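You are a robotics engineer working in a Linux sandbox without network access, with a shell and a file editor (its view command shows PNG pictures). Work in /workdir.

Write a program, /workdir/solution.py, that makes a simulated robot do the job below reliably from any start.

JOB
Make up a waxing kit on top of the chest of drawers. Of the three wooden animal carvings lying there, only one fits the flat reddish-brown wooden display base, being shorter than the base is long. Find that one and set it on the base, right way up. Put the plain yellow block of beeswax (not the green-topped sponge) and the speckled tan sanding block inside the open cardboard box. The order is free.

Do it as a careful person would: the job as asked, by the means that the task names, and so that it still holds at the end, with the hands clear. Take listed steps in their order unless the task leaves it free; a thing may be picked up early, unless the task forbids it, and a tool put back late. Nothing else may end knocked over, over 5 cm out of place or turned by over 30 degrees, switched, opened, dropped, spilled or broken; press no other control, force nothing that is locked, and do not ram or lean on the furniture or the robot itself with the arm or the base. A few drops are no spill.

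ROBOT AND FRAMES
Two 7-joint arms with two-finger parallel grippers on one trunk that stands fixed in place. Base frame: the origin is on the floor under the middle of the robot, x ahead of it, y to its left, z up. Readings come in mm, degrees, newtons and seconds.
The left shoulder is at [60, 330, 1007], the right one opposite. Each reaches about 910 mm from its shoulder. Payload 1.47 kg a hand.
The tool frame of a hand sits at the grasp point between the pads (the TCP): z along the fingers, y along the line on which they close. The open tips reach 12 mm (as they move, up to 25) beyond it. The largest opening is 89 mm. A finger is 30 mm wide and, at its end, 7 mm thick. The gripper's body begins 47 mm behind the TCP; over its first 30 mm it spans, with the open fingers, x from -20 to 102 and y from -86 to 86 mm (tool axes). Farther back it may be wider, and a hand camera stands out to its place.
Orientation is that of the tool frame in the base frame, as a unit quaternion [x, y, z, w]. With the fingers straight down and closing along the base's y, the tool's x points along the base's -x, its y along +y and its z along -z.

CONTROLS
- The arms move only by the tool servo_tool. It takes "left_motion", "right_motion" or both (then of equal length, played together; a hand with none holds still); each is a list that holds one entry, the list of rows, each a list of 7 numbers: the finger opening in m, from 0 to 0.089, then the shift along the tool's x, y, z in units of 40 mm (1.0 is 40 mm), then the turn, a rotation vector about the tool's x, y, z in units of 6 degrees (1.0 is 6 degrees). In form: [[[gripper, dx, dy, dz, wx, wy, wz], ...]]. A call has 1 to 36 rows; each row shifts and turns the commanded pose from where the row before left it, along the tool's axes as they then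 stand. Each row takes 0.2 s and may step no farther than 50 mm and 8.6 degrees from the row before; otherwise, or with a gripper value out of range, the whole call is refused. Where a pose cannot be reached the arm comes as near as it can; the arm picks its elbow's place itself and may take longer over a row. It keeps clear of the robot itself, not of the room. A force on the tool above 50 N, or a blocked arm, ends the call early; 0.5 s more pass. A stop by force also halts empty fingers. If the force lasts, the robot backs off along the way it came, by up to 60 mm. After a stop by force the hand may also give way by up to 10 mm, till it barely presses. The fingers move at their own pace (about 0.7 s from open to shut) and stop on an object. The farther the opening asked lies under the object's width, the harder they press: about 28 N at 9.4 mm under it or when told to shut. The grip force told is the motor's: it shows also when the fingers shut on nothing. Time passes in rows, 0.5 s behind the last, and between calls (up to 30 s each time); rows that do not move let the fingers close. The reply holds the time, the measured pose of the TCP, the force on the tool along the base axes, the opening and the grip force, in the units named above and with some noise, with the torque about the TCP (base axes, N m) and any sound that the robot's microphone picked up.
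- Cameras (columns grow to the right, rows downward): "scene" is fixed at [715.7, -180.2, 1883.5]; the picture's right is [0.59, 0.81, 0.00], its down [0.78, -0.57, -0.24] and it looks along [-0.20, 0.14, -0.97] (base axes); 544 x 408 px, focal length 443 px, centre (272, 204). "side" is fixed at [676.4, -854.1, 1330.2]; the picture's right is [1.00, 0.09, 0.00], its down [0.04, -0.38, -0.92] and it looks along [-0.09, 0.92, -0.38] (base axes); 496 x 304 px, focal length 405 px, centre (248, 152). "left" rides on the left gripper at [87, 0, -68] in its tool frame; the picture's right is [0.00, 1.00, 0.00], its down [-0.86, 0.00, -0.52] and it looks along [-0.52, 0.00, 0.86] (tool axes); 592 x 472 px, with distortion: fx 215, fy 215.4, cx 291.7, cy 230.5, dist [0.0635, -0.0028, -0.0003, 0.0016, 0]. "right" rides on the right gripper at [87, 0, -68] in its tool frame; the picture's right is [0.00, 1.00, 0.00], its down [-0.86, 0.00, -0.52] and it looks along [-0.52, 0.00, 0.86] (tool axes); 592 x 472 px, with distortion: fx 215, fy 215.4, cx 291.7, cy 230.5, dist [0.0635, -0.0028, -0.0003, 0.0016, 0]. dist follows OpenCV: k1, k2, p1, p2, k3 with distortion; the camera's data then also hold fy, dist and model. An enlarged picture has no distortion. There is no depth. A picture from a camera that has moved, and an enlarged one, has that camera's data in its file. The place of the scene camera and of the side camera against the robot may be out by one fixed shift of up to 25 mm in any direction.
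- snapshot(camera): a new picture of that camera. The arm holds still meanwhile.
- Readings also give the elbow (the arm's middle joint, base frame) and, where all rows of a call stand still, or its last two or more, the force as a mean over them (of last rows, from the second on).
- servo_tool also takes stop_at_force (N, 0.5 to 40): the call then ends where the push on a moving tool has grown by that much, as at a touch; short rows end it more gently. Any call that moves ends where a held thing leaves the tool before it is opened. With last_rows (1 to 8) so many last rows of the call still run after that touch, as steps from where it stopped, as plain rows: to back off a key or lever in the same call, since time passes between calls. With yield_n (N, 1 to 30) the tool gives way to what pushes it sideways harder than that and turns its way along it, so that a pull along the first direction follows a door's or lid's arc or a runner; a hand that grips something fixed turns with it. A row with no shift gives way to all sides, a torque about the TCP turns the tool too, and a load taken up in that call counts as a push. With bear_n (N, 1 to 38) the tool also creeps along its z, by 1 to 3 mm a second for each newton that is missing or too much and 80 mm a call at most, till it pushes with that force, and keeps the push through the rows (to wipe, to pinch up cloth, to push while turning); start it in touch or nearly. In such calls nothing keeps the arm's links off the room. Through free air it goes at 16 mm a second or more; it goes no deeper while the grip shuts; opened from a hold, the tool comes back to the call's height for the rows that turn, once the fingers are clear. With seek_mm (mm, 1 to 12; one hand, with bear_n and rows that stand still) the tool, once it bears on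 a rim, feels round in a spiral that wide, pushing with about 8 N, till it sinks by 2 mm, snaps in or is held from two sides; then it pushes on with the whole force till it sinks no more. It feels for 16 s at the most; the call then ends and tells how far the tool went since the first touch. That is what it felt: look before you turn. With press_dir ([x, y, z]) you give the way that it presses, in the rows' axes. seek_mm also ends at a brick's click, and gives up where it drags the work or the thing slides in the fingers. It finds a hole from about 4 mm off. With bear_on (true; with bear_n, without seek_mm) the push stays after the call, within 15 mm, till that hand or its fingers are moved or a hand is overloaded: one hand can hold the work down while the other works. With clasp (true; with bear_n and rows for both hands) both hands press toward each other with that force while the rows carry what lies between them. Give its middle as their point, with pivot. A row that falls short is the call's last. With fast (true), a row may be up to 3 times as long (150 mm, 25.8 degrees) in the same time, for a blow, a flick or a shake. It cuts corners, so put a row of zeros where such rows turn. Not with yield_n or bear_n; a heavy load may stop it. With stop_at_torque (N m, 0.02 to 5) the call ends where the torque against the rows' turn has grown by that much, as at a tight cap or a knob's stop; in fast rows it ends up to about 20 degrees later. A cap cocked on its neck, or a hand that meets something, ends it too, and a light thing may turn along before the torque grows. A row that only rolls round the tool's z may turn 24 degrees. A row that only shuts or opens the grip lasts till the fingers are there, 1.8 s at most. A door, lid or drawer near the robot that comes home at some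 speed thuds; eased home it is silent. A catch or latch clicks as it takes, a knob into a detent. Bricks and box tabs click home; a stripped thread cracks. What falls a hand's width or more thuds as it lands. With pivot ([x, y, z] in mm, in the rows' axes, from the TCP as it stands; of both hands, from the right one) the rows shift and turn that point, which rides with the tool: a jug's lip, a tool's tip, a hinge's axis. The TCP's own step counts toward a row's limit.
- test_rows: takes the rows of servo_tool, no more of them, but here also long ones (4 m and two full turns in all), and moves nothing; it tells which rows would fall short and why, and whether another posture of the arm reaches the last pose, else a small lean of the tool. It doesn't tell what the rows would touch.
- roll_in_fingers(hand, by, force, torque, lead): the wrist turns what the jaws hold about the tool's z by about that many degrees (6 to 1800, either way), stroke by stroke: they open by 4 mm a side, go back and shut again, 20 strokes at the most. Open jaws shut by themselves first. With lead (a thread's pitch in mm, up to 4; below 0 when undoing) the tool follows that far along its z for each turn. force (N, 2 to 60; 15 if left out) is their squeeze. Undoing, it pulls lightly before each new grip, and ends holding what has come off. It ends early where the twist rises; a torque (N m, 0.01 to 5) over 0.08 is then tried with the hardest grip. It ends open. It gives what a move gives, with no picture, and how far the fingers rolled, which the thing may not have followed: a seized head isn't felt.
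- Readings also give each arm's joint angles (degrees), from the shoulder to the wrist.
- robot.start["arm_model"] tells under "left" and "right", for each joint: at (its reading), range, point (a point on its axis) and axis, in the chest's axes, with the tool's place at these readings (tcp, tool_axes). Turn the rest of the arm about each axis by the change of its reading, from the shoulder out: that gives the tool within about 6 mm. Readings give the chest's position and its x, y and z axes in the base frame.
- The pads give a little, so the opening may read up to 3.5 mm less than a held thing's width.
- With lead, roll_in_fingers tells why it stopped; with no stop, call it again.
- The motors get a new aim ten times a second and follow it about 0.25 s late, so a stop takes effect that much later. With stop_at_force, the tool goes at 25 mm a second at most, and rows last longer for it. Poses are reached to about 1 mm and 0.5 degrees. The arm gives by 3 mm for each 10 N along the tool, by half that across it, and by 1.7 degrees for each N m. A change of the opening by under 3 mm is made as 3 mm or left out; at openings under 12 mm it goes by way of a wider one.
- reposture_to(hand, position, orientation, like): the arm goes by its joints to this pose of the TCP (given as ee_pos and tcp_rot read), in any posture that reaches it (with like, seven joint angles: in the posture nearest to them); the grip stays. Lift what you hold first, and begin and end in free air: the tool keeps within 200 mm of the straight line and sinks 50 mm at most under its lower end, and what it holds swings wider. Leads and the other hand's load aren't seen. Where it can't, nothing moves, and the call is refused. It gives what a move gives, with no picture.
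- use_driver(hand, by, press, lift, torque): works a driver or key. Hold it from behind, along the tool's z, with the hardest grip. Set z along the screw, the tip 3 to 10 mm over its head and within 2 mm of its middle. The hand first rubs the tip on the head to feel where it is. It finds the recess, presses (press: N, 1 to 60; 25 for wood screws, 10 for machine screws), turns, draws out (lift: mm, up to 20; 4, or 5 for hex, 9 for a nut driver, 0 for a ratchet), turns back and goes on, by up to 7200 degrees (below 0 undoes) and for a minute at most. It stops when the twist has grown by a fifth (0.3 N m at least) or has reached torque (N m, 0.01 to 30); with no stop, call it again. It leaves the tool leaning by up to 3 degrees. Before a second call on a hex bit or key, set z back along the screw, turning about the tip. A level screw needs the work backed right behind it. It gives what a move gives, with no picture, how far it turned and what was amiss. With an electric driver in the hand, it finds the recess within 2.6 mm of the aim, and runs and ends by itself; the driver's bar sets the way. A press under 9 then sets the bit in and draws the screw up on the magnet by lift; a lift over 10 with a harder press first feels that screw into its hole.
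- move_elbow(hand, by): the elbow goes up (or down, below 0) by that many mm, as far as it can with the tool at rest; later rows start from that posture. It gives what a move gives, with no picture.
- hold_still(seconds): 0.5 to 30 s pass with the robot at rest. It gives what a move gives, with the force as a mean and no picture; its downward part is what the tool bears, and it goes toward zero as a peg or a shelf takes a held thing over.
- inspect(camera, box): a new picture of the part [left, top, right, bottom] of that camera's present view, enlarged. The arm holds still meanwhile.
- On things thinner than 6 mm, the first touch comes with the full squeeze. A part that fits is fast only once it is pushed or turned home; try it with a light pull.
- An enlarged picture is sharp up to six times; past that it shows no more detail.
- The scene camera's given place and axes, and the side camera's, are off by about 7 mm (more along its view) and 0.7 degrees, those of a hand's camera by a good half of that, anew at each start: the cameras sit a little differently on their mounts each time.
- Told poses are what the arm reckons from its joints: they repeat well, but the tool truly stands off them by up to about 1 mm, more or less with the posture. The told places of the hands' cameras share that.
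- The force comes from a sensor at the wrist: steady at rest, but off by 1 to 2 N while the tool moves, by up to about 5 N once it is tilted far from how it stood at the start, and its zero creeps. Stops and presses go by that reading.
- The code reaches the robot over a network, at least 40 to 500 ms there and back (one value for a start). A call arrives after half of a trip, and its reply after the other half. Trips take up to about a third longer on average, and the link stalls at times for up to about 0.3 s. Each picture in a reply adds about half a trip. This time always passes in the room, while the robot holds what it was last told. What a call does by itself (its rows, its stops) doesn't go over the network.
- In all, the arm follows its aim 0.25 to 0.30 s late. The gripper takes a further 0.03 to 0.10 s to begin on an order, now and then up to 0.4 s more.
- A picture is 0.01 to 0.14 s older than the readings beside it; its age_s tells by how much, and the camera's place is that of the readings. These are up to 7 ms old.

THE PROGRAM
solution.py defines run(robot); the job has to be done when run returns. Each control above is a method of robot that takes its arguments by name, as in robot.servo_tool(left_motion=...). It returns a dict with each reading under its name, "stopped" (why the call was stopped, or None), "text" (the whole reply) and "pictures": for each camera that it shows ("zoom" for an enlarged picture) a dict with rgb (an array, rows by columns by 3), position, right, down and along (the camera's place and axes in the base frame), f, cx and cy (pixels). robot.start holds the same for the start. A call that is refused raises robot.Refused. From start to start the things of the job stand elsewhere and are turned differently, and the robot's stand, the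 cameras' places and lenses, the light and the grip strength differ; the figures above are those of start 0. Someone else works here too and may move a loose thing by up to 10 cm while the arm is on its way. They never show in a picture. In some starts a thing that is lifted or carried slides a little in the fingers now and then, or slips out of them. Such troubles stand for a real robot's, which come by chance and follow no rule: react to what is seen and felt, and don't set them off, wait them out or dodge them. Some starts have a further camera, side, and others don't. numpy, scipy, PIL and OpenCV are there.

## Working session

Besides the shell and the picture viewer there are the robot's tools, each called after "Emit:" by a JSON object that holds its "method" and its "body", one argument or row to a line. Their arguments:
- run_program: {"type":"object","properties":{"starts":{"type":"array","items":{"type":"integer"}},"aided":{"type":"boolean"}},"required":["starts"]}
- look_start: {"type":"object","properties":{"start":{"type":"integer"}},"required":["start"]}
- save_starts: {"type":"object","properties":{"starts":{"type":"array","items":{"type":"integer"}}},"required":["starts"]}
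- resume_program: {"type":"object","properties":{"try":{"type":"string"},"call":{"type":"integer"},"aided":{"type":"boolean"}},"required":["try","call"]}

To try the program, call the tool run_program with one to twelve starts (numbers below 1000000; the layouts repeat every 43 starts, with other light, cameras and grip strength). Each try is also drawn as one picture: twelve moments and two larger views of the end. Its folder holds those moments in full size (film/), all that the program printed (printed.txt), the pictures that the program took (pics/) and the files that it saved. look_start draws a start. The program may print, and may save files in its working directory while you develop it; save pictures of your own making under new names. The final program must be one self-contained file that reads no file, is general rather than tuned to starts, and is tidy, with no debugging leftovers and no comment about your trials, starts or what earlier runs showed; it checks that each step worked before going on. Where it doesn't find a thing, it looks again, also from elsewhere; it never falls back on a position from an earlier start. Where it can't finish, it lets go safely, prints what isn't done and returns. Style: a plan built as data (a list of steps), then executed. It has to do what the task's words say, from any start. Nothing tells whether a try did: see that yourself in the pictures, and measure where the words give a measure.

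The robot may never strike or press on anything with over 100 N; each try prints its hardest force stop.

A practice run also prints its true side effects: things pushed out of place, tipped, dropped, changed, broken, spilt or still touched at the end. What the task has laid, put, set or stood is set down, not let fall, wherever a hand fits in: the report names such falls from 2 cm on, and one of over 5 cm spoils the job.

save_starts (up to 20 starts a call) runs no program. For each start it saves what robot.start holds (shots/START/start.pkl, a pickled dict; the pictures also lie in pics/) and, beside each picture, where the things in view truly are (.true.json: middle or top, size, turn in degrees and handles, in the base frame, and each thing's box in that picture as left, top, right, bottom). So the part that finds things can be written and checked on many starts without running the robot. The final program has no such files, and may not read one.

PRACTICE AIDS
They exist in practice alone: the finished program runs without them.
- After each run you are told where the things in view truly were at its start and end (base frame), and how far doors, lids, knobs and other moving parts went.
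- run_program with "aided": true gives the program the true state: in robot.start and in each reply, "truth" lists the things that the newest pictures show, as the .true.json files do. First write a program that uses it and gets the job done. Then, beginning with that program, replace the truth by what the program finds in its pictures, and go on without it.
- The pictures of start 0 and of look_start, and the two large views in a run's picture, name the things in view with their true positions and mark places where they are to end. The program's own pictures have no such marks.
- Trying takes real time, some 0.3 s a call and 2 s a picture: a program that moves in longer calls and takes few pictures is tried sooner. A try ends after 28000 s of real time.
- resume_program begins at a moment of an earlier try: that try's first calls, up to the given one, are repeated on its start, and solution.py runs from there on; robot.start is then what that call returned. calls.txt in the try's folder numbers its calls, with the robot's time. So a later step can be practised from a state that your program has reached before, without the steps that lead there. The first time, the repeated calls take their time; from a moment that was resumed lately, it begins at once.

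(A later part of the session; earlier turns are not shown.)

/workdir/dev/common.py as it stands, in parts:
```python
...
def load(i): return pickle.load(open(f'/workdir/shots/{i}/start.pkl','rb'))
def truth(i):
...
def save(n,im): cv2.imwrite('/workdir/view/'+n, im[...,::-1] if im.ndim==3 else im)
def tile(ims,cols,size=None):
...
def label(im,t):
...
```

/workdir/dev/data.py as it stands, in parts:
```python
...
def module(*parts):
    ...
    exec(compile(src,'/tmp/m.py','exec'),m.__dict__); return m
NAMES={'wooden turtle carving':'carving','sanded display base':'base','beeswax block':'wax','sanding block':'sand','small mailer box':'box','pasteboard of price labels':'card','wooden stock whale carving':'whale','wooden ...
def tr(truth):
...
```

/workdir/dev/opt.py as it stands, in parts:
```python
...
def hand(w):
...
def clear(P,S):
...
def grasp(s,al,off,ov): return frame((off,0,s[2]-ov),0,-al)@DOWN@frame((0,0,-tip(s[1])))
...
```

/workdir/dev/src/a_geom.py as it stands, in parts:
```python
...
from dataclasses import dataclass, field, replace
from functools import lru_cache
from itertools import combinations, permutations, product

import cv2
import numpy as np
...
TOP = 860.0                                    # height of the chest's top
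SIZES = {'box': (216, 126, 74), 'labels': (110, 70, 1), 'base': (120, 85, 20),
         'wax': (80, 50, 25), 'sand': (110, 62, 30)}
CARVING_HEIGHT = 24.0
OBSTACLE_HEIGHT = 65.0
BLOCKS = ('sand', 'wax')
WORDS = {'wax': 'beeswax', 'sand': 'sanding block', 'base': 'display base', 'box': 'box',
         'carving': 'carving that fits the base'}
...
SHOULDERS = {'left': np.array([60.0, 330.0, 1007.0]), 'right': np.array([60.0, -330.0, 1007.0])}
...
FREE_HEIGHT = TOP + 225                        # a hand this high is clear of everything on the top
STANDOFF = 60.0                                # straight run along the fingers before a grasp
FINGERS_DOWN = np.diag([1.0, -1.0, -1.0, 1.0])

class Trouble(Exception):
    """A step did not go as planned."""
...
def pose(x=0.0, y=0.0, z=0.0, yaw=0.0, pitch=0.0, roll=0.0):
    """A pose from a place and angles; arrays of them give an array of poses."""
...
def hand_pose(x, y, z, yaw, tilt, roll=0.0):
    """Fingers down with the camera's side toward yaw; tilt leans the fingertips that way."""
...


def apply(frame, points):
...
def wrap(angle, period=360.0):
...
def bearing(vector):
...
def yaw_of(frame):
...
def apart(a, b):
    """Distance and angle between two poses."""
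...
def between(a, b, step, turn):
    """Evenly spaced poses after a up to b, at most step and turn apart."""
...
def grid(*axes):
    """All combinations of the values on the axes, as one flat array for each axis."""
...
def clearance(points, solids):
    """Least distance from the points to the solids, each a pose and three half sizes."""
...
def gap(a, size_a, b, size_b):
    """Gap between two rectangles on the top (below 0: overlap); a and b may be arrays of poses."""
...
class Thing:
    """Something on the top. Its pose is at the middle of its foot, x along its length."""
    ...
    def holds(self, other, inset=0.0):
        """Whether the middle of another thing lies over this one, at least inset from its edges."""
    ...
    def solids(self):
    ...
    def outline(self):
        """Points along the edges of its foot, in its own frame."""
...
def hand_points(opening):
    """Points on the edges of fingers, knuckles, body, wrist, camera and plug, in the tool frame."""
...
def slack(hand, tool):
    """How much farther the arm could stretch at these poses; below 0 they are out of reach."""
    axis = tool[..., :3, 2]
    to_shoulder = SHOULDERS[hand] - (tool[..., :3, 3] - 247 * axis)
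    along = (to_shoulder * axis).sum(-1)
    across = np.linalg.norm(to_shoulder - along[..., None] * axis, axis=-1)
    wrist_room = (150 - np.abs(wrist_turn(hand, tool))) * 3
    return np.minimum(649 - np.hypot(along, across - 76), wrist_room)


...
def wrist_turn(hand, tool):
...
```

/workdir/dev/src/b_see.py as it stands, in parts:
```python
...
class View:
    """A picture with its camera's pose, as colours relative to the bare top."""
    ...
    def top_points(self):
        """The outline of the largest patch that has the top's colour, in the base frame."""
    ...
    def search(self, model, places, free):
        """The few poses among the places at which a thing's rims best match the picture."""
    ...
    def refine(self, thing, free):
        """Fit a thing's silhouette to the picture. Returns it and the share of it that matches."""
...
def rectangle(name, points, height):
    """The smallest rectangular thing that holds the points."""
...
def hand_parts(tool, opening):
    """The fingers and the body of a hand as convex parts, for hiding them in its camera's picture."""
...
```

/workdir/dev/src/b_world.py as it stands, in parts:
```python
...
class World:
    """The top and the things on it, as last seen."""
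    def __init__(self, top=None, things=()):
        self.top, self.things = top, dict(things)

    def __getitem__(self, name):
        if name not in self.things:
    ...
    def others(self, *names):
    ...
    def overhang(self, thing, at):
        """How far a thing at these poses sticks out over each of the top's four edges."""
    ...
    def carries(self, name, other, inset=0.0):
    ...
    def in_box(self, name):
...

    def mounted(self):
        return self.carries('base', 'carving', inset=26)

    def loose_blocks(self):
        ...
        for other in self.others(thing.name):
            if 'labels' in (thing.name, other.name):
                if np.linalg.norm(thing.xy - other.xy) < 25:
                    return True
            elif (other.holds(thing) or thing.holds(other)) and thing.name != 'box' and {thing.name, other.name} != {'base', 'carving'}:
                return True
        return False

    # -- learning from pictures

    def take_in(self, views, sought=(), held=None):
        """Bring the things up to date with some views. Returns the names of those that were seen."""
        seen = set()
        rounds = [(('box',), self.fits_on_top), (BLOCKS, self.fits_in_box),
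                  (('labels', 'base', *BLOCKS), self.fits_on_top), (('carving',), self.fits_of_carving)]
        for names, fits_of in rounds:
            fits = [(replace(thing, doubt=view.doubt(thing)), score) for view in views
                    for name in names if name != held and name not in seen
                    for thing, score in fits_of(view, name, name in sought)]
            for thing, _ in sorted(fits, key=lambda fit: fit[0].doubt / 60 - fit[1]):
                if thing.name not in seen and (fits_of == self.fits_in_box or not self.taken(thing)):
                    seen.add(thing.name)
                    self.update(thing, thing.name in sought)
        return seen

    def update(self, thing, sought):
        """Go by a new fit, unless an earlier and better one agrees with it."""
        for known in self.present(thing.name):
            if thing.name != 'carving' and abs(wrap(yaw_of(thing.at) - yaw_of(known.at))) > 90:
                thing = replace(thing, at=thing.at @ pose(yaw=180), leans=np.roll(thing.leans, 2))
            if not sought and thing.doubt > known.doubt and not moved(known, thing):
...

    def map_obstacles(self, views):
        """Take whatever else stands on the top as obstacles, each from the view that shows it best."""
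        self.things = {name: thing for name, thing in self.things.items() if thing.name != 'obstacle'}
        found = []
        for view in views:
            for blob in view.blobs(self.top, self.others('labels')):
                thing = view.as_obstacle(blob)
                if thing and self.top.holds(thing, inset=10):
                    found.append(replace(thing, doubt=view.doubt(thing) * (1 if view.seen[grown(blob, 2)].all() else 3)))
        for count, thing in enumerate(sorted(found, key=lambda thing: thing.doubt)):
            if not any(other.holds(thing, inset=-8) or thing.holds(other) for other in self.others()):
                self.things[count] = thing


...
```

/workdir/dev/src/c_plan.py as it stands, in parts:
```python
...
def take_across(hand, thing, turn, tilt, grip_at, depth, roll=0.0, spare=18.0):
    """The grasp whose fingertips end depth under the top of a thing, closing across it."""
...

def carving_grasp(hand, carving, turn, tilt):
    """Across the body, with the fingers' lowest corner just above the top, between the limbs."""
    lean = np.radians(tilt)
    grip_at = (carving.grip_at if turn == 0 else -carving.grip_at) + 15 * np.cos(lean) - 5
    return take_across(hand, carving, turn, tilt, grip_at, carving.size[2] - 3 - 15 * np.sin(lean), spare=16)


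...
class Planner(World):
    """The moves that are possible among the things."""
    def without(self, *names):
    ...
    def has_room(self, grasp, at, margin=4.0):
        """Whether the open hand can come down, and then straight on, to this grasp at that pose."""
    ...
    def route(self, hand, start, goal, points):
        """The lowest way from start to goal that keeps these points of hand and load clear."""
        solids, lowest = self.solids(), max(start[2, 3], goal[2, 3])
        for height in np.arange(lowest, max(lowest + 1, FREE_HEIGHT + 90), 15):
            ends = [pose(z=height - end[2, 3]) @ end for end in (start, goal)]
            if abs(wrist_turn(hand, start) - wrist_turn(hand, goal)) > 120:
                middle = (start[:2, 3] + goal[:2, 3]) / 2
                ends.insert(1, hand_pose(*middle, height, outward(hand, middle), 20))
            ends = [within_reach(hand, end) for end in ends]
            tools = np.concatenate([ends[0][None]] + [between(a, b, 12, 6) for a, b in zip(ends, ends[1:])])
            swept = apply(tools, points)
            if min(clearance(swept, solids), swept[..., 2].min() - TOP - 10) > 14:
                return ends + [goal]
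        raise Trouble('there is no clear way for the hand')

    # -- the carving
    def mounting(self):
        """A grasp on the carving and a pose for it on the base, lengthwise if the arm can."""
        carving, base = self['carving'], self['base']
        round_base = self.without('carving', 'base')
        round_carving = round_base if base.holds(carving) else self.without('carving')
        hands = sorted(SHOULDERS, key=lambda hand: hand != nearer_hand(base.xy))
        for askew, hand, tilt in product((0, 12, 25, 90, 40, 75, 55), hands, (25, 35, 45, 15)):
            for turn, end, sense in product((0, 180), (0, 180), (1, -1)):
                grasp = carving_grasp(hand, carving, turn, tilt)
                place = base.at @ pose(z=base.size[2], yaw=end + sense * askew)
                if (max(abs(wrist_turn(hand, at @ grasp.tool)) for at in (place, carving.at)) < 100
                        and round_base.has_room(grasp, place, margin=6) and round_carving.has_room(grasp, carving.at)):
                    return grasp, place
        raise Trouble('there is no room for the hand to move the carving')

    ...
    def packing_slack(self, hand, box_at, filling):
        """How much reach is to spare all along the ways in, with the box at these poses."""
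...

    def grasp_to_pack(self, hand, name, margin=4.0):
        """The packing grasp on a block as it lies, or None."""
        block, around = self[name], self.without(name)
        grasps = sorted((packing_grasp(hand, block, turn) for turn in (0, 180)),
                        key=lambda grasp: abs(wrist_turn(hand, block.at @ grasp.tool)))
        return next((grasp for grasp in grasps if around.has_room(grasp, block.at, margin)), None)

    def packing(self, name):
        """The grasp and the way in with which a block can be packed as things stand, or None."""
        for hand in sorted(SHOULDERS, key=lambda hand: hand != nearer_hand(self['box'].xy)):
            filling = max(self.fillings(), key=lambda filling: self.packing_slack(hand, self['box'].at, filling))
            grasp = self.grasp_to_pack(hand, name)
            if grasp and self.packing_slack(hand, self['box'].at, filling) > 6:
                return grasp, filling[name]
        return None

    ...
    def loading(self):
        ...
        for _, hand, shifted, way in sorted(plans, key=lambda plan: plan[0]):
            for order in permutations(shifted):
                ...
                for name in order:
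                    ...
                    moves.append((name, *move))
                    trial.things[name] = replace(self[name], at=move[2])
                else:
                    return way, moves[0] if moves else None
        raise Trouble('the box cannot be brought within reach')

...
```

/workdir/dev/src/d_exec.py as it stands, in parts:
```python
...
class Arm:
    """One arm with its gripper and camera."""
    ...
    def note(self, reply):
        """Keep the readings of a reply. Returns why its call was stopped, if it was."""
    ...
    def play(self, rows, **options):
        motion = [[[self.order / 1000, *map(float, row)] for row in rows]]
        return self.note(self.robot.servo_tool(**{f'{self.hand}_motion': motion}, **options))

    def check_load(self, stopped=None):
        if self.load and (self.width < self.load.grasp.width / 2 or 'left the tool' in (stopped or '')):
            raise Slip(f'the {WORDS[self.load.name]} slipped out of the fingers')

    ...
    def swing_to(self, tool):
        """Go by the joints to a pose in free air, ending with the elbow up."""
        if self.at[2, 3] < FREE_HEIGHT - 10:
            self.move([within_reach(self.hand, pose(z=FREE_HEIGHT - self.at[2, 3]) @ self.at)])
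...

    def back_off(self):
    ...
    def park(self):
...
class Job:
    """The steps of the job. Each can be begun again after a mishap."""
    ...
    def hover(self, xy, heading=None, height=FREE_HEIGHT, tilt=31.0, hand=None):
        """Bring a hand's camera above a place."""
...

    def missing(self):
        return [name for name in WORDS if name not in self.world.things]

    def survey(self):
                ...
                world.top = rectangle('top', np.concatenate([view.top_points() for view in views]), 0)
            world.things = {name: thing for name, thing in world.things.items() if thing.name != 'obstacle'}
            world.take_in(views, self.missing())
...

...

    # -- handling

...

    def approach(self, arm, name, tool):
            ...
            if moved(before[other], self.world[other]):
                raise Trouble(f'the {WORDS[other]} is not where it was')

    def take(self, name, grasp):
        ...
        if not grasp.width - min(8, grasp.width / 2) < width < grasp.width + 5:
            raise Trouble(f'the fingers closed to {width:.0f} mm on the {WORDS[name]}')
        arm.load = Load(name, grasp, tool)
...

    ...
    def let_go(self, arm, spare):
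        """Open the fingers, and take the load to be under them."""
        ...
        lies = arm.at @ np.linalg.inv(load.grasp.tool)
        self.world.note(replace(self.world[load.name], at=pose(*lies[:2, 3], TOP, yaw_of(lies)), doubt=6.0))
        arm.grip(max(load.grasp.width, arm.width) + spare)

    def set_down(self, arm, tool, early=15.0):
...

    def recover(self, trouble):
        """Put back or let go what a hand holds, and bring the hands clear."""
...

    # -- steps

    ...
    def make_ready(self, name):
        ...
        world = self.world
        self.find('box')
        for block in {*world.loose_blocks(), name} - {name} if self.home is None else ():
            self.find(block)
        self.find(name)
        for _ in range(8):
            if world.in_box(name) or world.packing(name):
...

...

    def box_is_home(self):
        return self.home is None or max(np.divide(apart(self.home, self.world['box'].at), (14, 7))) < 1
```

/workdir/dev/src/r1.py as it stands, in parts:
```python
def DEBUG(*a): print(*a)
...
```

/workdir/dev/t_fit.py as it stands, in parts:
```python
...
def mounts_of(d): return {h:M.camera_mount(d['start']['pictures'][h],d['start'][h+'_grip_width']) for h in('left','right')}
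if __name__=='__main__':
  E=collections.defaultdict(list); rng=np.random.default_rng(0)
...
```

```bash
cd /workdir/dev; python - <<'E'
s=open('src/d_exec.py').read()
s=s.replace('''        return self.note(self.robot.servo_tool(**{f'{self.hand}_motion': motion}, **options))
''','''        try:
            return self.note(self.robot.servo_tool(**{f'{self.hand}_motion': motion}, **options))
        except self.robot.Refused as refusal:
            raise Trouble(f'a move was refused: {refusal}') from refusal
''')
s=s.replace('''        """Go by the joints to a pose in free air, ending with the elbow up."""
''','''        """Go by the joints to a pose in free air, ending with the fingers open and the elbow up."""
        if self.load:
            raise Trouble(f'the {self.hand} hand still holds the {WORDS[self.load.name]}')
''')
a=s.index("    def missing(self):"); b=s.index("    # -- handling")
s=s[:a]+'''    def overlook(self, xy, heading):
        """A wide view from high above a place, which also tells more of the top's outline."""
        view = self.hover(xy, heading, TOP + 340, 28).view()
        self.world.extend_top(view)
        return view

    def survey(self):
        """Look over the whole top, from more and more places while anything is missing."""
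        world, views = self.world, []
        if world.top is None:
            rough = View(self.robot.snapshot(camera='scene')['pictures']['scene']).top_points()
            middle = rectangle('top', rough, 0).xy if len(rough) else np.array([700.0, 0.0])
            views.append(self.overlook(0.82 * middle, bearing(middle)))
        for places, depth in (((1, -1), -1), ((1.5, 0, -1.5), -0.4), ((1.7, 0.6, -0.6, -1.7), -1.4)):
            for along in places:
                views.append(self.overlook(*world.vantage(along, depth)))
            world.map_all(views)
            DEBUG('survey', len(views), world.missing())
            if 'box' in world.things and set(world.missing()) & set(BLOCKS):
                self.observe(self.hover(world['box'].xy), 'box', *world.missing())
            if not world.missing():
                return

    def find(self, name, *also, hand=None):
        """Look at a thing from straight above; if it is not there, from aside and then all over."""
        world = self.world
        for aside in (0, 0, 90, -90, 0, 0):
            if name not in world.things:
                self.survey()
            aim = 'box' if world.in_box(name) else name
            xy = world[aim].xy
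            arm = self.hover(xy + aside * pose(yaw=bearing(xy))[:2, 1], height=FREE_HEIGHT + abs(aside) / 2, hand=hand)
            if self.observe(arm, name, aim, *also):
                if np.linalg.norm(world['box' if world.in_box(name) else name].xy - xy) < 50:
                    return
            elif aside < 0:
                del world.things[name]
        raise Trouble(f'the {WORDS[name]} was not found')

'''+s[b:]
s=s.replace('''            raise Trouble(f'the fingers closed to''','''            arm.grip(grasp.opening)
            raise Trouble(f'the fingers closed to''')
s=s.replace("doubt=6.0))","doubt=np.inf))")
a=s.index("    def recover(self"); b=s.index("    # -- steps")
s=s[:a]+'''    def free_hand(self, arm, slipped, last_resort):
        """Put back what a hand holds, or let go of what is held up anyway, and draw the hand back."""
        if arm.load and (slipped or arm.load.name == 'box'):
            self.let_go(arm, 16)
        elif arm.load and last_resort:
            arm.move([pose(z=arm.load.taken_at[2, 3] - arm.at[2, 3]) @ arm.at], step=5, touch=6)
            self.let_go(arm, 12)
        if arm.at[2, 3] < FREE_HEIGHT - 40:
            arm.back_off()
        if arm.load:
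            self.set_down(arm, arm.load.taken_at, early=np.inf)

    def recover(self, trouble):
        for last_resort in (False, False, True):
            try:
                for arm in self.arms.values():
                    self.free_hand(arm, isinstance(trouble, Slip), last_resort)
                return
            except Trouble as further:
                DEBUG('further', further)
                trouble = further

'''+s[b:]
s=s.replace('''        self.find('box')
        for block in {*world.loose_blocks(), name} - {name} if self.home is None else ():
            self.find(block)
        self.find(name)
''','''        for thing in ('box', *(block for block in world.loose_blocks() if block != name), name):
            self.find(thing)
''')
a=s.index("    def box_is_home")
s=s[:a]+'''    def box_is_home(self):
        return self.home is None or self.world.sure_of('box') and max(np.divide(apart(self.home, self.world['box'].at), (14, 7))) < 1

    def review(self):
        """Look at the base and into the box once more."""
        self.find('base', *self.world.things.keys() & {'carving'})
        self.find('box', *BLOCKS)

    def withdraw(self):
        for arm in self.arms.values():
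            arm.park()


# ---------------------------------------------------------------- the plan

@dataclass
class Step:
    """One step of the plan. Where it has a check, it is done when, and only when, that holds."""
    words: str
    act: Callable
    check: Callable = None


def make_plan(job):
    world = job.world
    mount = Step('set the carving that fits on the display base', job.mount_carving, world.mounted)
    packs = [Step(f'put the {WORDS[name]} in the box', partial(job.pack, name), partial(world.packed, name))
             for name in BLOCKS]
    return [Step('look over the top', job.survey),
            mount,
            *packs,
            mount,                             # in case the box stood in the way at first
            Step('slide the box back to its place', job.return_box, job.box_is_home),
            Step('look the work over', job.review),
            Step('bring the hands clear', job.withdraw)]


def carry_out(job, step):
    """Try a step till it is done, recovering from each mishap."""
    for _ in range(TRIES):
        if step.check and step.check():
            return
        DEBUG('==', step.words)
        try:
            step.act()
            if not step.check:
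                return
        except Trouble as trouble:
            DEBUG('trouble', trouble)
            print(f'Trying to {step.words}: {trouble}.')
            job.recover(trouble)


def run(robot):
    job = Job(robot)
    plan = make_plan(job)
    for _ in range(ROUNDS):
        for step in plan:
            carry_out(job, step)
        undone = dict.fromkeys(step.words for step in plan if step.check and not step.check())
        if not undone:
            break
    print('Not done: ' + '; '.join(undone) + '.' if undone else 'The waxing kit is made up.')
'''
open('src/d_exec.py','w').write(s)

s=open('src/a_geom.py').read()
s=s.replace("from functools import lru_cache\n","from functools import lru_cache, partial\n").replace("permutations, product\n","permutations, product\nfrom typing import Callable\n")
s=s.replace("OBSTACLE_HEIGHT = 65.0","OBSTACLE_HEIGHT = 48.0")
s=s.replace("FINGERS_DOWN = ","TRIES, ROUNDS = 6, 2                           # for each step, and for the plan as a whole\nFINGERS_DOWN = ")
open('src/a_geom.py','w').write(s)

s=open('src/b_world.py').read()
s=s.replace('''        self.top, self.things = top, dict(things)
''','''        self.top, self.things = top, dict(things)
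        self.top_points = np.zeros((0, 2))
''')
s=s.replace('''    def mounted(self):
        return self.carries('base', 'carving', inset=26)
''','''    def sure_of(self, name):
        """Whether a thing has been seen since a hand last let go of it."""
        return name in self.things and np.isfinite(self[name].doubt)

    def packed(self, name):
        return self.in_box(name) and self.sure_of(name)

    def mounted(self):
        return self.carries('base', 'carving', inset=26) and self.sure_of('carving')

    def missing(self):
        return [name for name in WORDS if name not in self.things]
''')
s=s.replace('''    # -- learning from pictures
''','''    # -- learning from pictures

    def extend_top(self, view):
        self.top_points = np.r_[self.top_points, view.top_points()]
        if len(self.top_points):
            self.top = rectangle('top', self.top_points, 0)

    def vantage(self, along, depth):
        """A place over the top, in quarters of its length and depth from its middle, and the way across it."""
        if self.top is None:
            raise Trouble('the chest of drawers was not found')
        across = self.top.at[:2, 1] * np.sign(self.top.at[:2, 1] @ self.top.xy)
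        offset = along * self.top.size[0] * across[::-1] * (-1, 1) + depth * self.top.size[1] * across
        return self.top.xy + offset / 4, bearing(across)
''')
s=s.replace('''    def map_obstacles(self, views):
        """Take whatever else stands on the top as obstacles, each from the view that shows it best."""
        self.things = {name: thing for name, thing in self.things.items() if thing.name != 'obstacle'}
''','''    def map_all(self, views):
        """Find the things of the job, and take whatever else stands on the top as obstacles."""
        self.things = {name: thing for name, thing in self.things.items() if thing.name != 'obstacle'}
        self.take_in(views, self.missing())
''')
open('src/b_world.py','w').write(s)

s=open('src/c_plan.py').read()
s=s.replace('''                return ends + [goal]
        raise Trouble('there is no clear way for the hand')
''','''                break
        return ends + [goal]
''')
open('src/c_plan.py','w').write(s)
E
cat > dry.py <<'E'
from data import *
import time,io,contextlib,multiprocessing as mp
M=module('a_geom','b_see','b_world','c_plan','d_exec')
def layout(i):
    T=truth(i); T.update({k:v for k,v in (truth(i+43) if i+43<60 else {}).items() if k not in T}); t=tr(T.values())
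    if 'card' in t: card=M.pose(*t['card']['xy'],860,t['card']['yaw'])
    else:
        off={'dolphin':(-16,-25),'turtle':(-16,25),'shark':(16,-25),'whale':(16,25)}
        n=next(n for n in off if n+' price label' in T); l=T[n+' price label']; card=M.pose(*l['centre'][:2],860,l['yaw']+90)@M.pose(-off[n][0],-off[n][1])
    th={n:M.Thing(n,M.pose(*o['xy'],860,o['yaw']),M.SIZES[n],doubt=2.) for n,o in t.items() if n in M.SIZES}
    th['labels']=M.Thing('labels',card@M.pose(yaw=90),M.SIZES['labels'],doubt=2.)
    th['carving']=M.Thing('carving',M.pose(*t['carving']['xy'],860,t['carving']['yaw'])@M.pose(2.5),(80,79,24),waist=46.,grip_at=-16.,doubt=2.)
    for k,(x,y,a,s) in enumerate(((42,390,0,(158,90,48)),(275,370,0,(160,80,48)),(160,510,90,(120,80,48)))): th[k]=M.Thing('obstacle',card@M.pose(x,y,0,a),s)
    tops=[]
    if abs(M.yaw_of(card))<5: tops=[M.Thing('top',M.pose(card[0,3]+161,y,860,90),(1006,503,0)) for y in(134,84,34,-16,-66)]
    else: tops=[M.Thing('top',card@M.pose(161,y,0,90),(1006,503,0)) for y in(230,200,170,140,110,80,50)]
    for top in tops:
        if all(top.holds(x,15) for x in th.values()) and top.holds(th['box'],60): break
    return top,th
class FakeArm(M.Arm):
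    def __init__(s,job,hand): s.job,s.hand,s.order,s.load,s.parked,s.width=job,hand,M.OPEN,None,False,M.OPEN; s.at=M.hand_pose(350,150*(1 if hand=='left' else -1),1200,0,0)
    def move(s,tools,step=30,turn=6,touch=None):
        if M.slack(s.hand,np.array(tools)).min()<-8: raise M.Trouble('out of reach')
        s.parked=False; path=[s.at]
        for t in tools: path+=list(M.between(path[-1],t,10,4))
        j=s.job; sl=M.slack(s.hand,np.array(path)).min(); j.slack=min(j.slack,sl)
        skip=[s.load.name] if s.load else []
        W=j.world.without(*skip,j.target); c=M.clearance(M.apply(np.array(path),M.hand_points(round(s.load.grasp.width if s.load else s.order))),W.solids())
        if c<j.clear[0]: j.clear=(c,j.ctx)
        s.at=path[-1]; return False
    def grip(s,o): s.order=min(o,M.OPEN); s.width=s.order or s.job.expect; return s.width
    def swing_to(s,t): s.at=t; s.parked=False; s.width=s.order=M.OPEN
class Dry(M.Job):
    def __init__(s,i,seed):
        s.arms={h:FakeArm(s,h) for h in M.SHOULDERS}; s.world=M.Planner(*layout(i)); s.home=None; s.slack=1e9; s.clear=(1e9,''); s.log=[]; s.target=None; s.ctx=''
        s.rng=np.random.default_rng([i,seed]); s.todo={n for n in('carving','wax','sand') if seed and s.rng.random()<.6}
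    def survey(s): pass
    def observe(s,arm,*names):
        W=s.world; n=names[0]
        if n in s.todo and arm.at[2,3]<1060:
            s.todo.discard(n); t=W[n]
            for _ in range(100):
                a=s.rng.uniform(0,6.3); r=s.rng.uniform(40,100); at=M.pose(*(t.xy+r*np.array([np.cos(a),np.sin(a)])),860,M.yaw_of(t.at)+s.rng.uniform(-25,25))
                if W.overhang(t,at).max()<0 and all(M.gap(at,t.size,o.at,o.size)>(20 if o.name=='box' else 8) for o in W.others(n)): W.things[n]=M.replace(t,at=at); s.log.append('~'+n); break
        for m in names:
            if m in W.things: W.things[m]=M.replace(W[m],doubt=2.)
        return True
    def take(s,name,grasp):
        s.expect=grasp.width; s.target=name; s.ctx=name; a=super().take(name,grasp)
        s.log.append(f'{name}:{grasp.hand[0]}'); return a
    def shift(s,*a): s.log.append('shift'); super().shift(*a)
    def slide_box(s,way): a=s.world['box'].xy; super().slide_box(way); s.log.append('%d'%np.linalg.norm(a-s.world['box'].xy))
def one(a):
    i,seed=a; t0=time.time(); j=Dry(i,seed); M.Job=lambda r:j; o=io.StringIO()
    with contextlib.redirect_stdout(o): M.run(None)
    L=o.getvalue().strip().split('\n'); tro={l.split(': ')[-1] for l in L[:-1] if 'not where' not in l}
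    W=j.world; turn=round(abs(float(M.wrap(M.yaw_of(W['carving'].at)-M.yaw_of(W['base'].at),180))))
    return ('Not' in L[-1] or bool(tro) or j.slack<0 or j.clear[0]<-3), f"{i}/{seed} {'FAIL' if 'Not' in L[-1] else 'ok'} {' '.join(j.log)} t{turn} sl{j.slack:.0f} cl{j.clear[0]:.0f}{j.clear[1]} {time.time()-t0:.0f}s {tro or ''}"
if __name__=='__main__':
    jobs=[(i,s) for s in eval(sys.argv[2]) for i in eval(sys.argv[1])]; n=0
    with mp.Pool(2) as p:
        for bad,l in p.imap(one,jobs):
            n+='FAIL' in l
            if bad or len(sys.argv)<4: print(l,flush=True)
    print(n,'failed of',len(jobs))
E
OMP_NUM_THREADS=1 OPENBLAS_NUM_THREADS=1 timeout 570 python dry.py "range(43)" "[0]"
```

```text
0/0 ok carving:l shift wax:r box:r 151 sand:r wax:r box:r 151 t0 sl21 cl-1sand 4s 
1/0 ok carving:l shift sand:r box:r 134 sand:r wax:r box:r 134 t0 sl17 cl-1sand 4s 
2/0 ok carving:l shift sand:r shift wax:r box:r 96 sand:r wax:r box:r 96 t0 sl17 cl-1sand 6s 
3/0 ok carving:l shift wax:r box:r 144 sand:r wax:r box:r 144 t0 sl16 cl-1sand 5s 
4/0 ok carving:l box:r 50 sand:r wax:r box:r 50 t12 sl21 cl-1sand 2s 
5/0 ok carving:l shift wax:r box:r 145 sand:r wax:r box:r 145 t0 sl20 cl-1sand 4s 
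6/0 ok carving:l shift sand:r shift wax:r box:r 123 sand:r wax:r box:r 123 t0 sl10 cl-1sand 6s 
7/0 ok carving:l box:r 140 sand:r wax:r box:r 140 t0 sl12 cl-1sand 3s 
8/0 ok carving:l shift sand:r shift wax:r box:r 169 sand:r wax:r box:r 169 t0 sl16 cl-1sand 6s 
9/0 ok carving:l shift sand:r shift wax:r box:r 118 sand:r wax:r box:r 118 t12 sl14 cl-1sand 6s 
10/0 FAIL shift sand:r shift wax:r box:l 113 box:l 113 box:l 113 box:l 113 t3 sl18 cl14wax 43s {'no flap of the box can be reached.', 'there is no room for the hand to move the carving.'}
11/0 ok carving:l shift sand:r box:l 53 sand:r wax:r box:l 53 t0 sl8 cl-1sand 4s 
12/0 ok carving:l box:r 212 sand:r wax:r box:r 212 t0 sl15 cl-1sand 2s 
13/0 ok carving:l shift sand:r shift wax:r box:r 123 sand:r wax:r box:r 123 t0 sl12 cl-1sand 6s 
14/0 ok carving:l sand:l wax:l t0 sl15 cl-1sand 0s 
15/0 FAIL carving:l shift wax:r box:r 120 sand:r box:r 120 box:r 108 box:r 108 t0 sl20 cl-1sand 12s {'no flap of the box can be reached.'}
16/0 ok carving:l shift sand:r box:r 96 sand:r wax:r box:r 96 t0 sl16 cl-1sand 4s 
17/0 ok carving:l box:r 167 sand:r wax:r box:r 167 t12 sl18 cl-1sand 3s 
2 failed of 43
```

```bash
cd /workdir/dev; python - <<'E'
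s=open('dry.py').read()
s=s.replace('''    else:
        off=''','''    elif not any('price label' in k for k in T):
        v=M.View(load(i)['pictures']['scene']); pl=np.c_[tuple(M.grid(np.arange(550,700,4),np.arange(-300,100,4)))]
        f=max((v.refine(g,v.seen) for g in v.search(M.Thing('labels',M.pose(),M.SIZES['labels']),pl,v.seen)),key=lambda f:f[1])[0]
        card=M.pose(588 if f.xy[0]<605 else 638,f.xy[1],860)
    else:
        off=''')
open('dry.py','w').write(s)
E
OMP_NUM_THREADS=1 OPENBLAS_NUM_THREADS=1 timeout 570 python dry.py "range(18,43)" "[0]"
```

```text
18/0 ok carving:l shift sand:r shift wax:r box:r 120 sand:r wax:r box:r 120 t0 sl17 cl-1sand 7s 
19/0 ok carving:l shift wax:l box:r 189 sand:r wax:r box:r 189 t0 sl13 cl-1sand 4s 
20/0 ok carving:l shift wax:r box:r 120 sand:r wax:r box:r 120 t0 sl20 cl-1sand 3s 
21/0 ok carving:l shift sand:r shift wax:r box:r 129 sand:r wax:r box:r 129 t0 sl15 cl-1sand 5s 
22/0 ok carving:l shift sand:r box:r 86 sand:r wax:r box:r 86 t0 sl15 cl-1sand 4s 
23/0 ok carving:l box:r 59 sand:r wax:r box:r 60 t12 sl17 cl-1sand 2s 
24/0 ok carving:l box:r 212 sand:r wax:r box:r 212 t90 sl21 cl-1sand 2s 
25/0 ok carving:l shift sand:r box:l 144 sand:r wax:r box:l 144 t0 sl15 cl-1sand 4s 
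26/0 ok carving:l shift wax:r box:r 135 sand:r wax:r box:r 135 t0 sl14 cl-1sand 4s 
27/0 ok carving:l box:r 118 sand:r wax:r box:r 118 t0 sl16 cl-1sand 2s 
28/0 ok carving:l box:l 309 sand:r wax:l box:l 309 t0 sl16 cl-1sand 2s 
29/0 ok carving:l shift sand:r shift wax:r box:r 113 sand:r wax:r box:r 113 t12 sl16 cl-1sand 6s 
30/0 ok carving:l shift wax:r box:r 118 sand:r wax:r box:r 118 t0 sl19 cl-1sand 4s 
31/0 ok carving:l shift wax:r box:r 61 sand:r wax:r box:r 61 t0 sl17 cl-1sand 4s 
32/0 ok carving:l box:l 24 sand:l wax:l box:l 23 t0 sl17 cl-1sand 2s 
33/0 ok carving:l shift sand:r box:r 139 sand:r wax:r box:r 139 t25 sl12 cl-1sand 4s 
34/0 ok carving:l shift sand:r shift wax:r box:r 163 sand:r wax:r box:r 163 t0 sl15 cl-1sand 6s 
35/0 ok carving:l shift sand:r box:r 16 sand:r wax:r box:r 16 t25 sl10 cl-1sand 4s 
36/0 ok carving:l sand:r wax:r t25 sl20 cl-1sand 0s 
37/0 ok carving:l shift wax:r box:r 84 sand:r wax:r box:r 84 t0 sl16 cl-1sand 5s 
38/0 ok carving:l shift wax:r box:r 103 sand:r wax:r box:r 103 t12 sl20 cl-1sand 4s 
39/0 ok carving:l shift sand:r shift wax:r box:r 119 sand:r wax:r box:r 119 t0 sl16 cl-1sand 7s 
40/0 ok carving:l shift sand:r shift wax:r box:r 60 sand:r wax:r box:r 60 t0 sl15 cl-1sand 6s 
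41/0 ok carving:l box:r 189 sand:r wax:r box:r 189 t0 sl16 cl-1sand 2s 
42/0 ok carving:l shift wax:r box:r 72 sand:r wax:r box:r 72 t0 sl17 cl-1sand 4s 
0 failed of 25
```

```bash
cd /workdir/dev; cat >> dry.py <<'E'
def draw(W,extra=(),txt=''):
    im=np.full((520,700,3),255,np.uint8); f=lambda P:np.c_[350-(P[:,1]-W.top.xy[1])*.55,260-(P[:,0]-W.top.xy[0]+50)*.55].astype(np.int32)
    for h,s in M.SHOULDERS.items():
        for r in(600,700,800): cv2.circle(im,tuple(f(s[None])[0].tolist()),int(r*.55),(220,220,220))
    for t,c in [(W.top,(0,0,0))]+[(t,{'wax':(220,180,0),'sand':(200,0,200),'box':(120,80,0),'base':(200,0,0),'carving':(0,150,0)}.get(t.name,(120,120,120))) for t in W.others()]+[(t,(0,0,255)) for t in extra]:
        cv2.polylines(im,[f(M.apply(t.at,t.outline()))],True,c,2 if c!=(0,0,255) else 1)
        if t.name=='carving': cv2.polylines(im,[f(M.apply(t.at,[(0,0,0),(50,0,0)]))],True,c,2)
    return label(im,txt)
E
python - <<'E'
from dry import *
save('g.png',tile([draw(M.Planner(*layout(i)),txt=i) for i in(10,15,28,24)],2))
E
```

```text
(no output)
```

View /workdir/view/g.png

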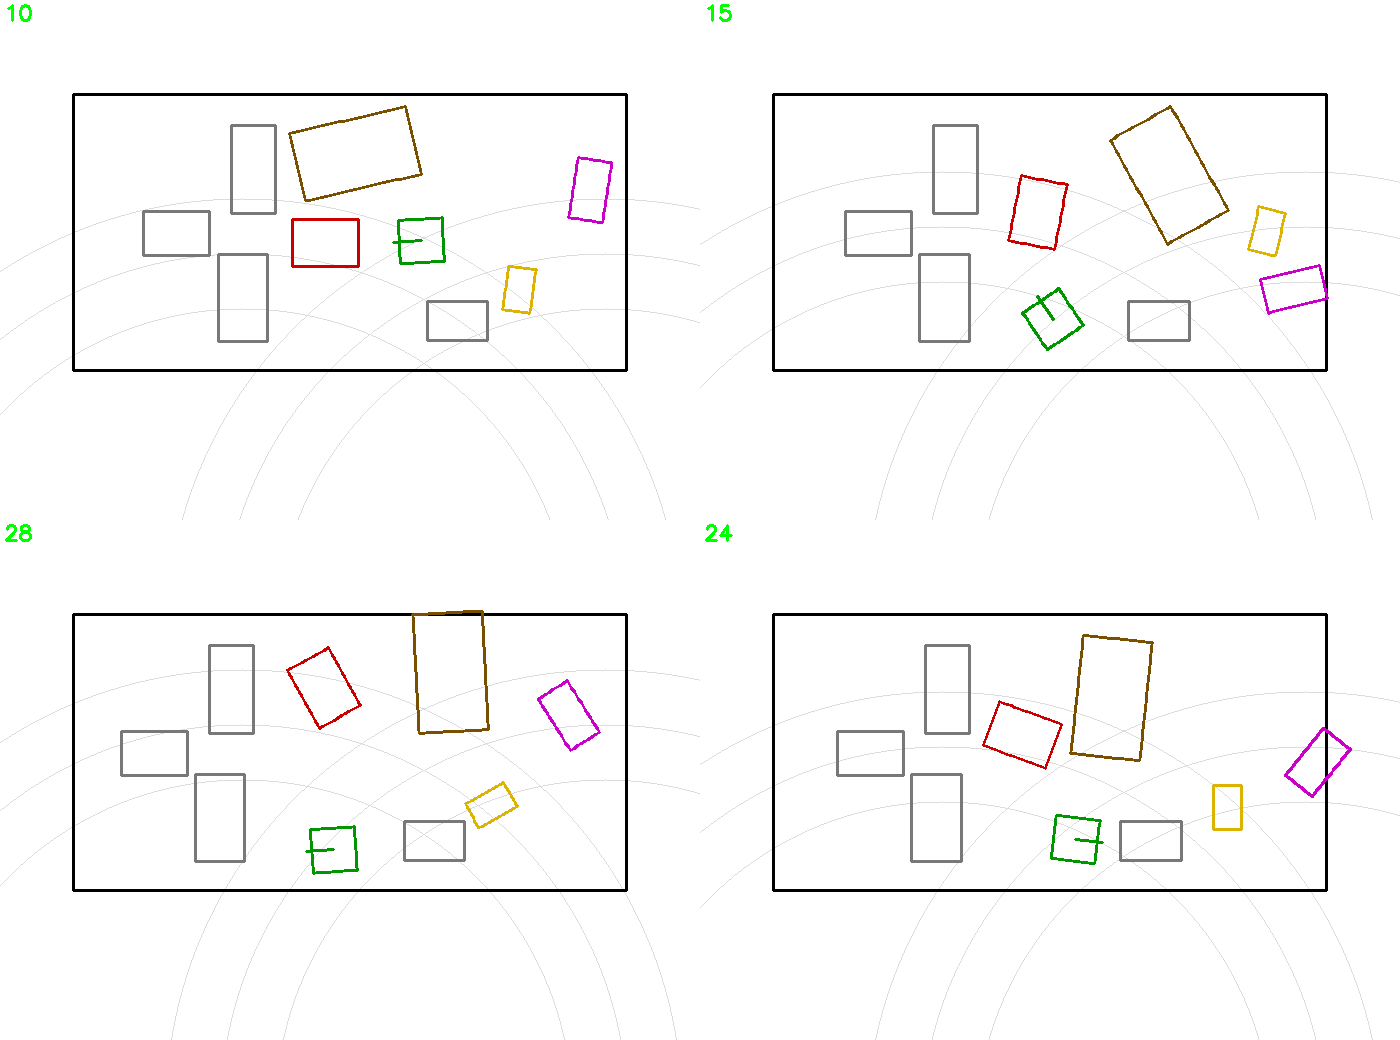

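```bash
cd /workdir/dev; python - <<'E'
s=open('src/c_plan.py').read()
s=s.replace('''def carving_grasp(hand, carving, turn, tilt):''','''def carving_grasp(hand, carving, turn, tilt, skew):''')
s=s.replace('''    grip_at = (carving.grip_at if turn == 0 else -carving.grip_at) + 15 * np.cos(lean) - 5
    return take_across(hand, carving, turn, tilt, grip_at, carving.size[2] - 3 - 15 * np.sin(lean), spare=16)
''','''    grasp = take_across(hand, carving, turn + skew, tilt, 15 * np.cos(lean) - 5, carving.size[2] - 3 - 15 * np.sin(lean), spare=16)
    return replace(grasp, tool=pose(x=carving.grip_at) @ grasp.tool)
''')
a=s.index("        for askew, hand, tilt in"); b=s.index("        raise Trouble('there is no room for the hand to move the carving')")
s=s[:a]+'''        for skews in ((0,), (10, -10), (18, -18), (26, -26)):
            grasps = [carving_grasp(hand, carving, turn, tilt, skew)
                      for hand, tilt, turn, skew in product(hands, (25, 35, 45, 15, 52), (0, 180), skews)]
            grasps = [grasp for grasp in grasps if round_carving.has_room(grasp, carving.at)]
            for askew, grasp, end, sense in product((0, 12, 25, 90, 40, 75, 55), grasps, (0, 180), (1, -1)):
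                place = base.at @ pose(z=base.size[2], yaw=end + sense * askew)
                if (max(abs(wrist_turn(grasp.hand, at @ grasp.tool)) for at in (place, carving.at)) < 110
                        and round_base.has_room(grasp, place, margin=6)):
                    return grasp, place
'''+s[b:]
s=s.replace("def packing(self, name):","def packing(self, name, margin=3.0):").replace('''            grasp = self.grasp_to_pack(hand, name)
            if grasp and self.packing_slack(hand, self['box'].at, filling) > 6:''','''            grasp = self.grasp_to_pack(hand, name, margin)
            if grasp and self.packing_slack(hand, self['box'].at, filling) > 2 * margin:''').replace("def grasp_to_pack(self, hand, name, margin=4.0):","def grasp_to_pack(self, hand, name, margin):")
s=s.replace('''                    trial.things[name] = replace(self[name], at=move[2])
                else:
                    return way, moves[0] if moves else None
''','''                    trial.note(replace(self[name], at=move[2]))
                else:
                    trial.note(replace(self['box'], at=way[-1]))
                    if all(trial.packing(name, margin=6) for name in loose):
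                        return way, moves[0] if moves else None
''')
open('src/c_plan.py','w').write(s)
E
export OMP_NUM_THREADS=1 OPENBLAS_NUM_THREADS=1; timeout 100 python dry.py "[10,15]" "[0]";  timeout 470 python dry.py "range(43)" "[0,1,2]" q
```

```text
10/0 ok carving:l shift sand:r shift wax:r box:l 96 box:r 253 sand:r wax:r box:r 253 box:l 96 t0 sl15 cl-1sand 8s 
15/0 ok carving:l shift wax:r box:r 120 sand:r wax:r box:r 120 t0 sl16 cl-1sand 5s 
0 failed of 2
35/1 FAIL carving:l shift ~sand t25 sl18 cl1carving 87s {'the box cannot be brought within reach.'}
42/1 ok carving:l shift ~wax box:r 72 ~sand wax:r box:r 72 shift sand:r box:r 60 sand:r box:r 60 t0 sl17 cl-1sand 36s {'the box cannot be brought within reach.'}
6/2 FAIL carving:l shift ~sand shift sand:r shift ~wax t0 sl17 cl0carving 118s {'the box cannot be brought within reach.'}
2 failed of 129
```

```bash
cd /workdir/dev; cat > dry_show.py <<'E'
from dry import *
import pickle
def f(a):
    i,seed=map(int,a.split('/')); j=Dry(i,seed); M.Job=lambda r:j
    class Stop(Exception): pass
    def rec(t):
        if 'not where' not in str(t): raise Stop(str(t))
        Dry.recover(j,t)
    j.recover=rec; msg=''
    try:
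        with contextlib.redirect_stdout(io.StringIO()): M.run(None)
    except Stop as e: msg=str(e)
    pickle.dump((j.world.top.__dict__,{k:v.__dict__ for k,v in j.world.things.items()}),open(f'/tmp/w_{i}_{seed}.pkl','wb'))
    print(a,msg,{n:(t.xy.round(),round(float(M.yaw_of(t.at)))) for n,t in j.world.things.items() if n in('wax','sand','box','carving')})
    return draw(j.world,txt=a)
def world(a):
    t,th=pickle.load(open('/tmp/w_%s.pkl'%a.replace('/','_'),'rb')); return M.Planner(M.Thing(**t),{k:M.Thing(**v) for k,v in th.items()})
if __name__=='__main__':
    with mp.Pool(2) as p: save('g.png',tile(p.map(f,sys.argv[1:]),3 if len(sys.argv)>5 else 2))
E
export OMP_NUM_THREADS=1 OPENBLAS_NUM_THREADS=1; python dry_show.py 35/1 42/1 6/2
```

```text
42/1 the box cannot be brought within reach {'wax': (array([ 557., -319.]), -168), 'box': (array([720., -54.]), 76), 'sand': (array([ 703., -225.]), -18), 'carving': (array([766., 187.]), 56)}
35/1 the box cannot be brought within reach {'wax': (array([ 640., -368.]), -31), 'box': (array([ 767., -151.]), -93), 'sand': (array([ 985., -359.]), -137), 'carving': (array([844.,  95.]), -157)}
6/2 the box cannot be brought within reach {'wax': (array([ 874., -240.]), -97), 'box': (array([827., -81.]), -157), 'sand': (array([646.,  62.]), 34), 'carving': (array([813., 107.]), -37)}
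```

View /workdir/view/g.png

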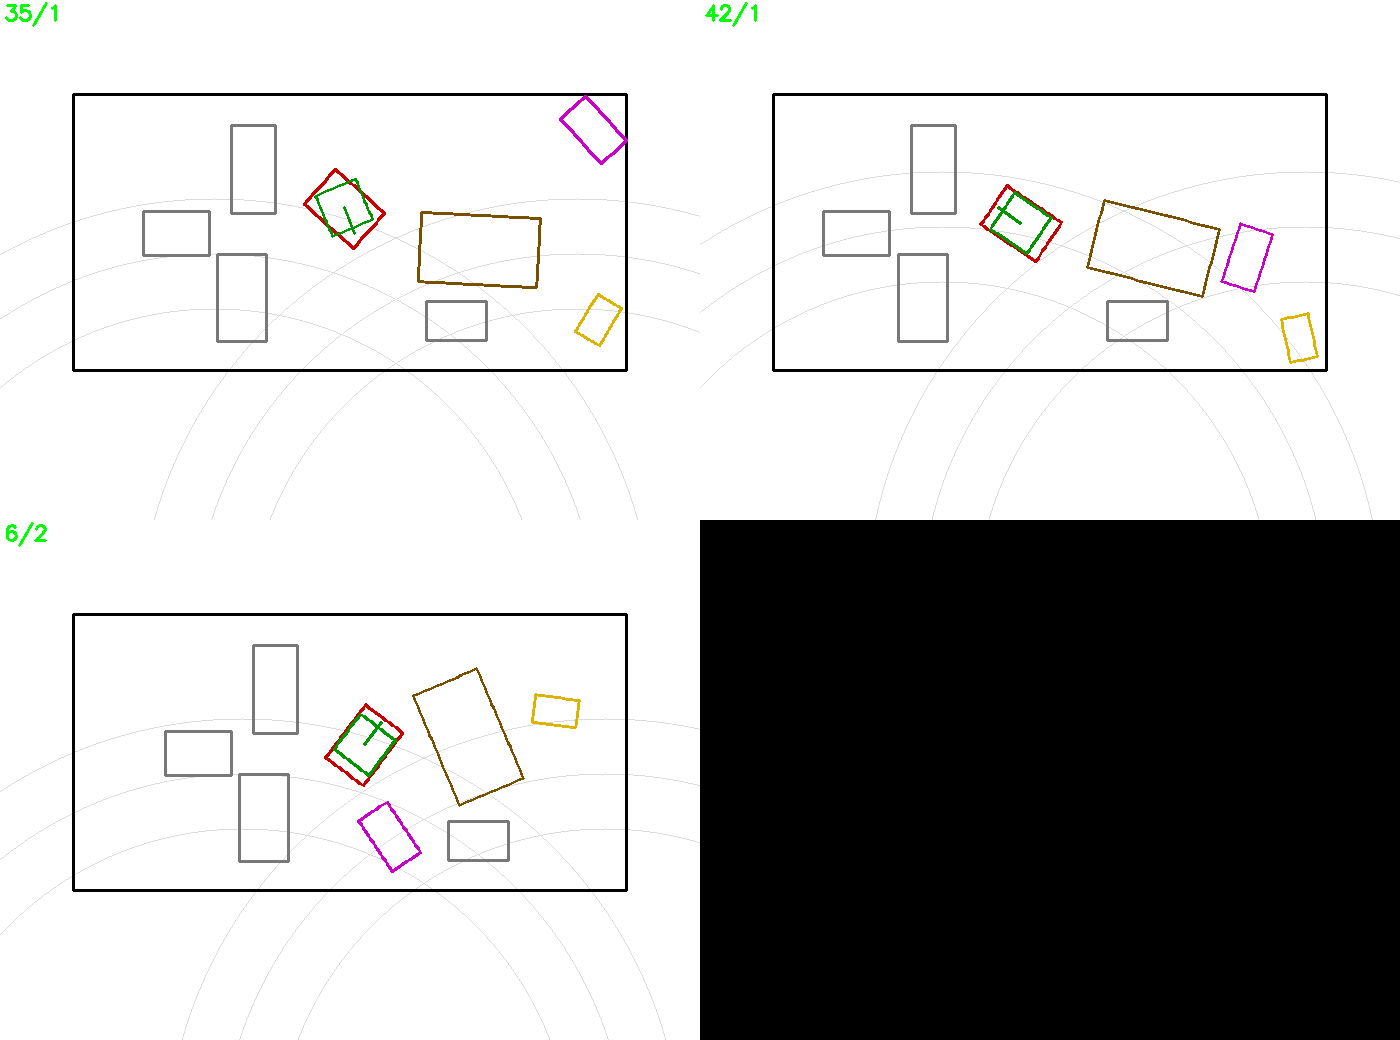

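```bash
cd /workdir/dev; cat > src/z_log.py <<'E'

import pickle, time, traceback
LOG = open('debug.txt', 'w'); DATA = []; CLOCK = [0]
def DEBUG(*a): print('%5.0f' % CLOCK[0], *a, file=LOG, flush=True)
_view, _take_in, _run, _note = Arm.view, World.take_in, run, Arm.note
def note(self, reply):
    CLOCK[0] = reply['time_s']; return _note(self, reply)
Arm.note = note
def view(self, load_parts=()):
    self.check_load(self.note(self.robot.hold_still(seconds=0.5)))
    r = self.robot.snapshot(camera=self.hand); p = r['pictures'][self.hand]
    DATA.append(dict(hand=self.hand, at=self.at.copy(), width=self.width, load=self.load and (self.load.name, self.load.grasp.tool), name=None, pic=p, truth=r.get('truth')))
    return View(p, self.at @ self.mount, [*hand_parts(self.at, self.width), *load_parts])
Arm.view = view
NAMES = {'wooden turtle carving': 'carving', 'sanded display base': 'base', 'beeswax block': 'wax', 'sanding block': 'sand', 'small mailer box': 'box'}
def take_in(self, views, sought=(), held=None):
    DATA[-1].update(before={k: dict(v.__dict__) for k, v in self.things.items()}, top=dict(self.top.__dict__), sought=tuple(sought), name=sought and sought[0])
    t0 = time.process_time(); seen = _take_in(self, views, sought, held); errs = []
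    for t in DATA[-1]['truth'] or ():
        n = NAMES.get(t['name'])
        if n in seen and (n in sought or len(views) > 1):
            d = np.linalg.norm(self[n].xy - t.get('centre', t.get('top'))[:2]); a = wrap(yaw_of(self[n].at) - t['yaw'] - 90 * (n == 'base'), 180)
            errs.append('%s %.1f %.1f%s' % (n, d, a, ' BIG' if d > 7 or abs(a) > 5 else ''))
    DEBUG('  view', len(DATA) - 1, errs, '%.1fs' % (time.process_time() - t0), {n: (*self[n].xy.round().astype(int).tolist(), round(yaw_of(self[n].at))) for n in sought if n in self.things})
    return seen
World.take_in = take_in
def run(robot):
    try: _run(robot)
    except Exception: print(traceback.format_exc()[-700:])
    pickle.dump(dict(start=dict(robot.start), data=DATA), open('data.pkl', 'wb'))
E
cat > build.sh <<'E'
cd /workdir/dev/src; cat a_geom.py b_see.py b_world.py c_plan.py d_exec.py z_log.py > /workdir/solution.py; python -m py_compile /workdir/solution.py && wc -l /workdir/solution.py
E
sh build.sh; df -h /workdir | tail -1
```

```text
1524 /workdir/solution.py
/dev/vda        252G  2.0G   80G   3% /
```

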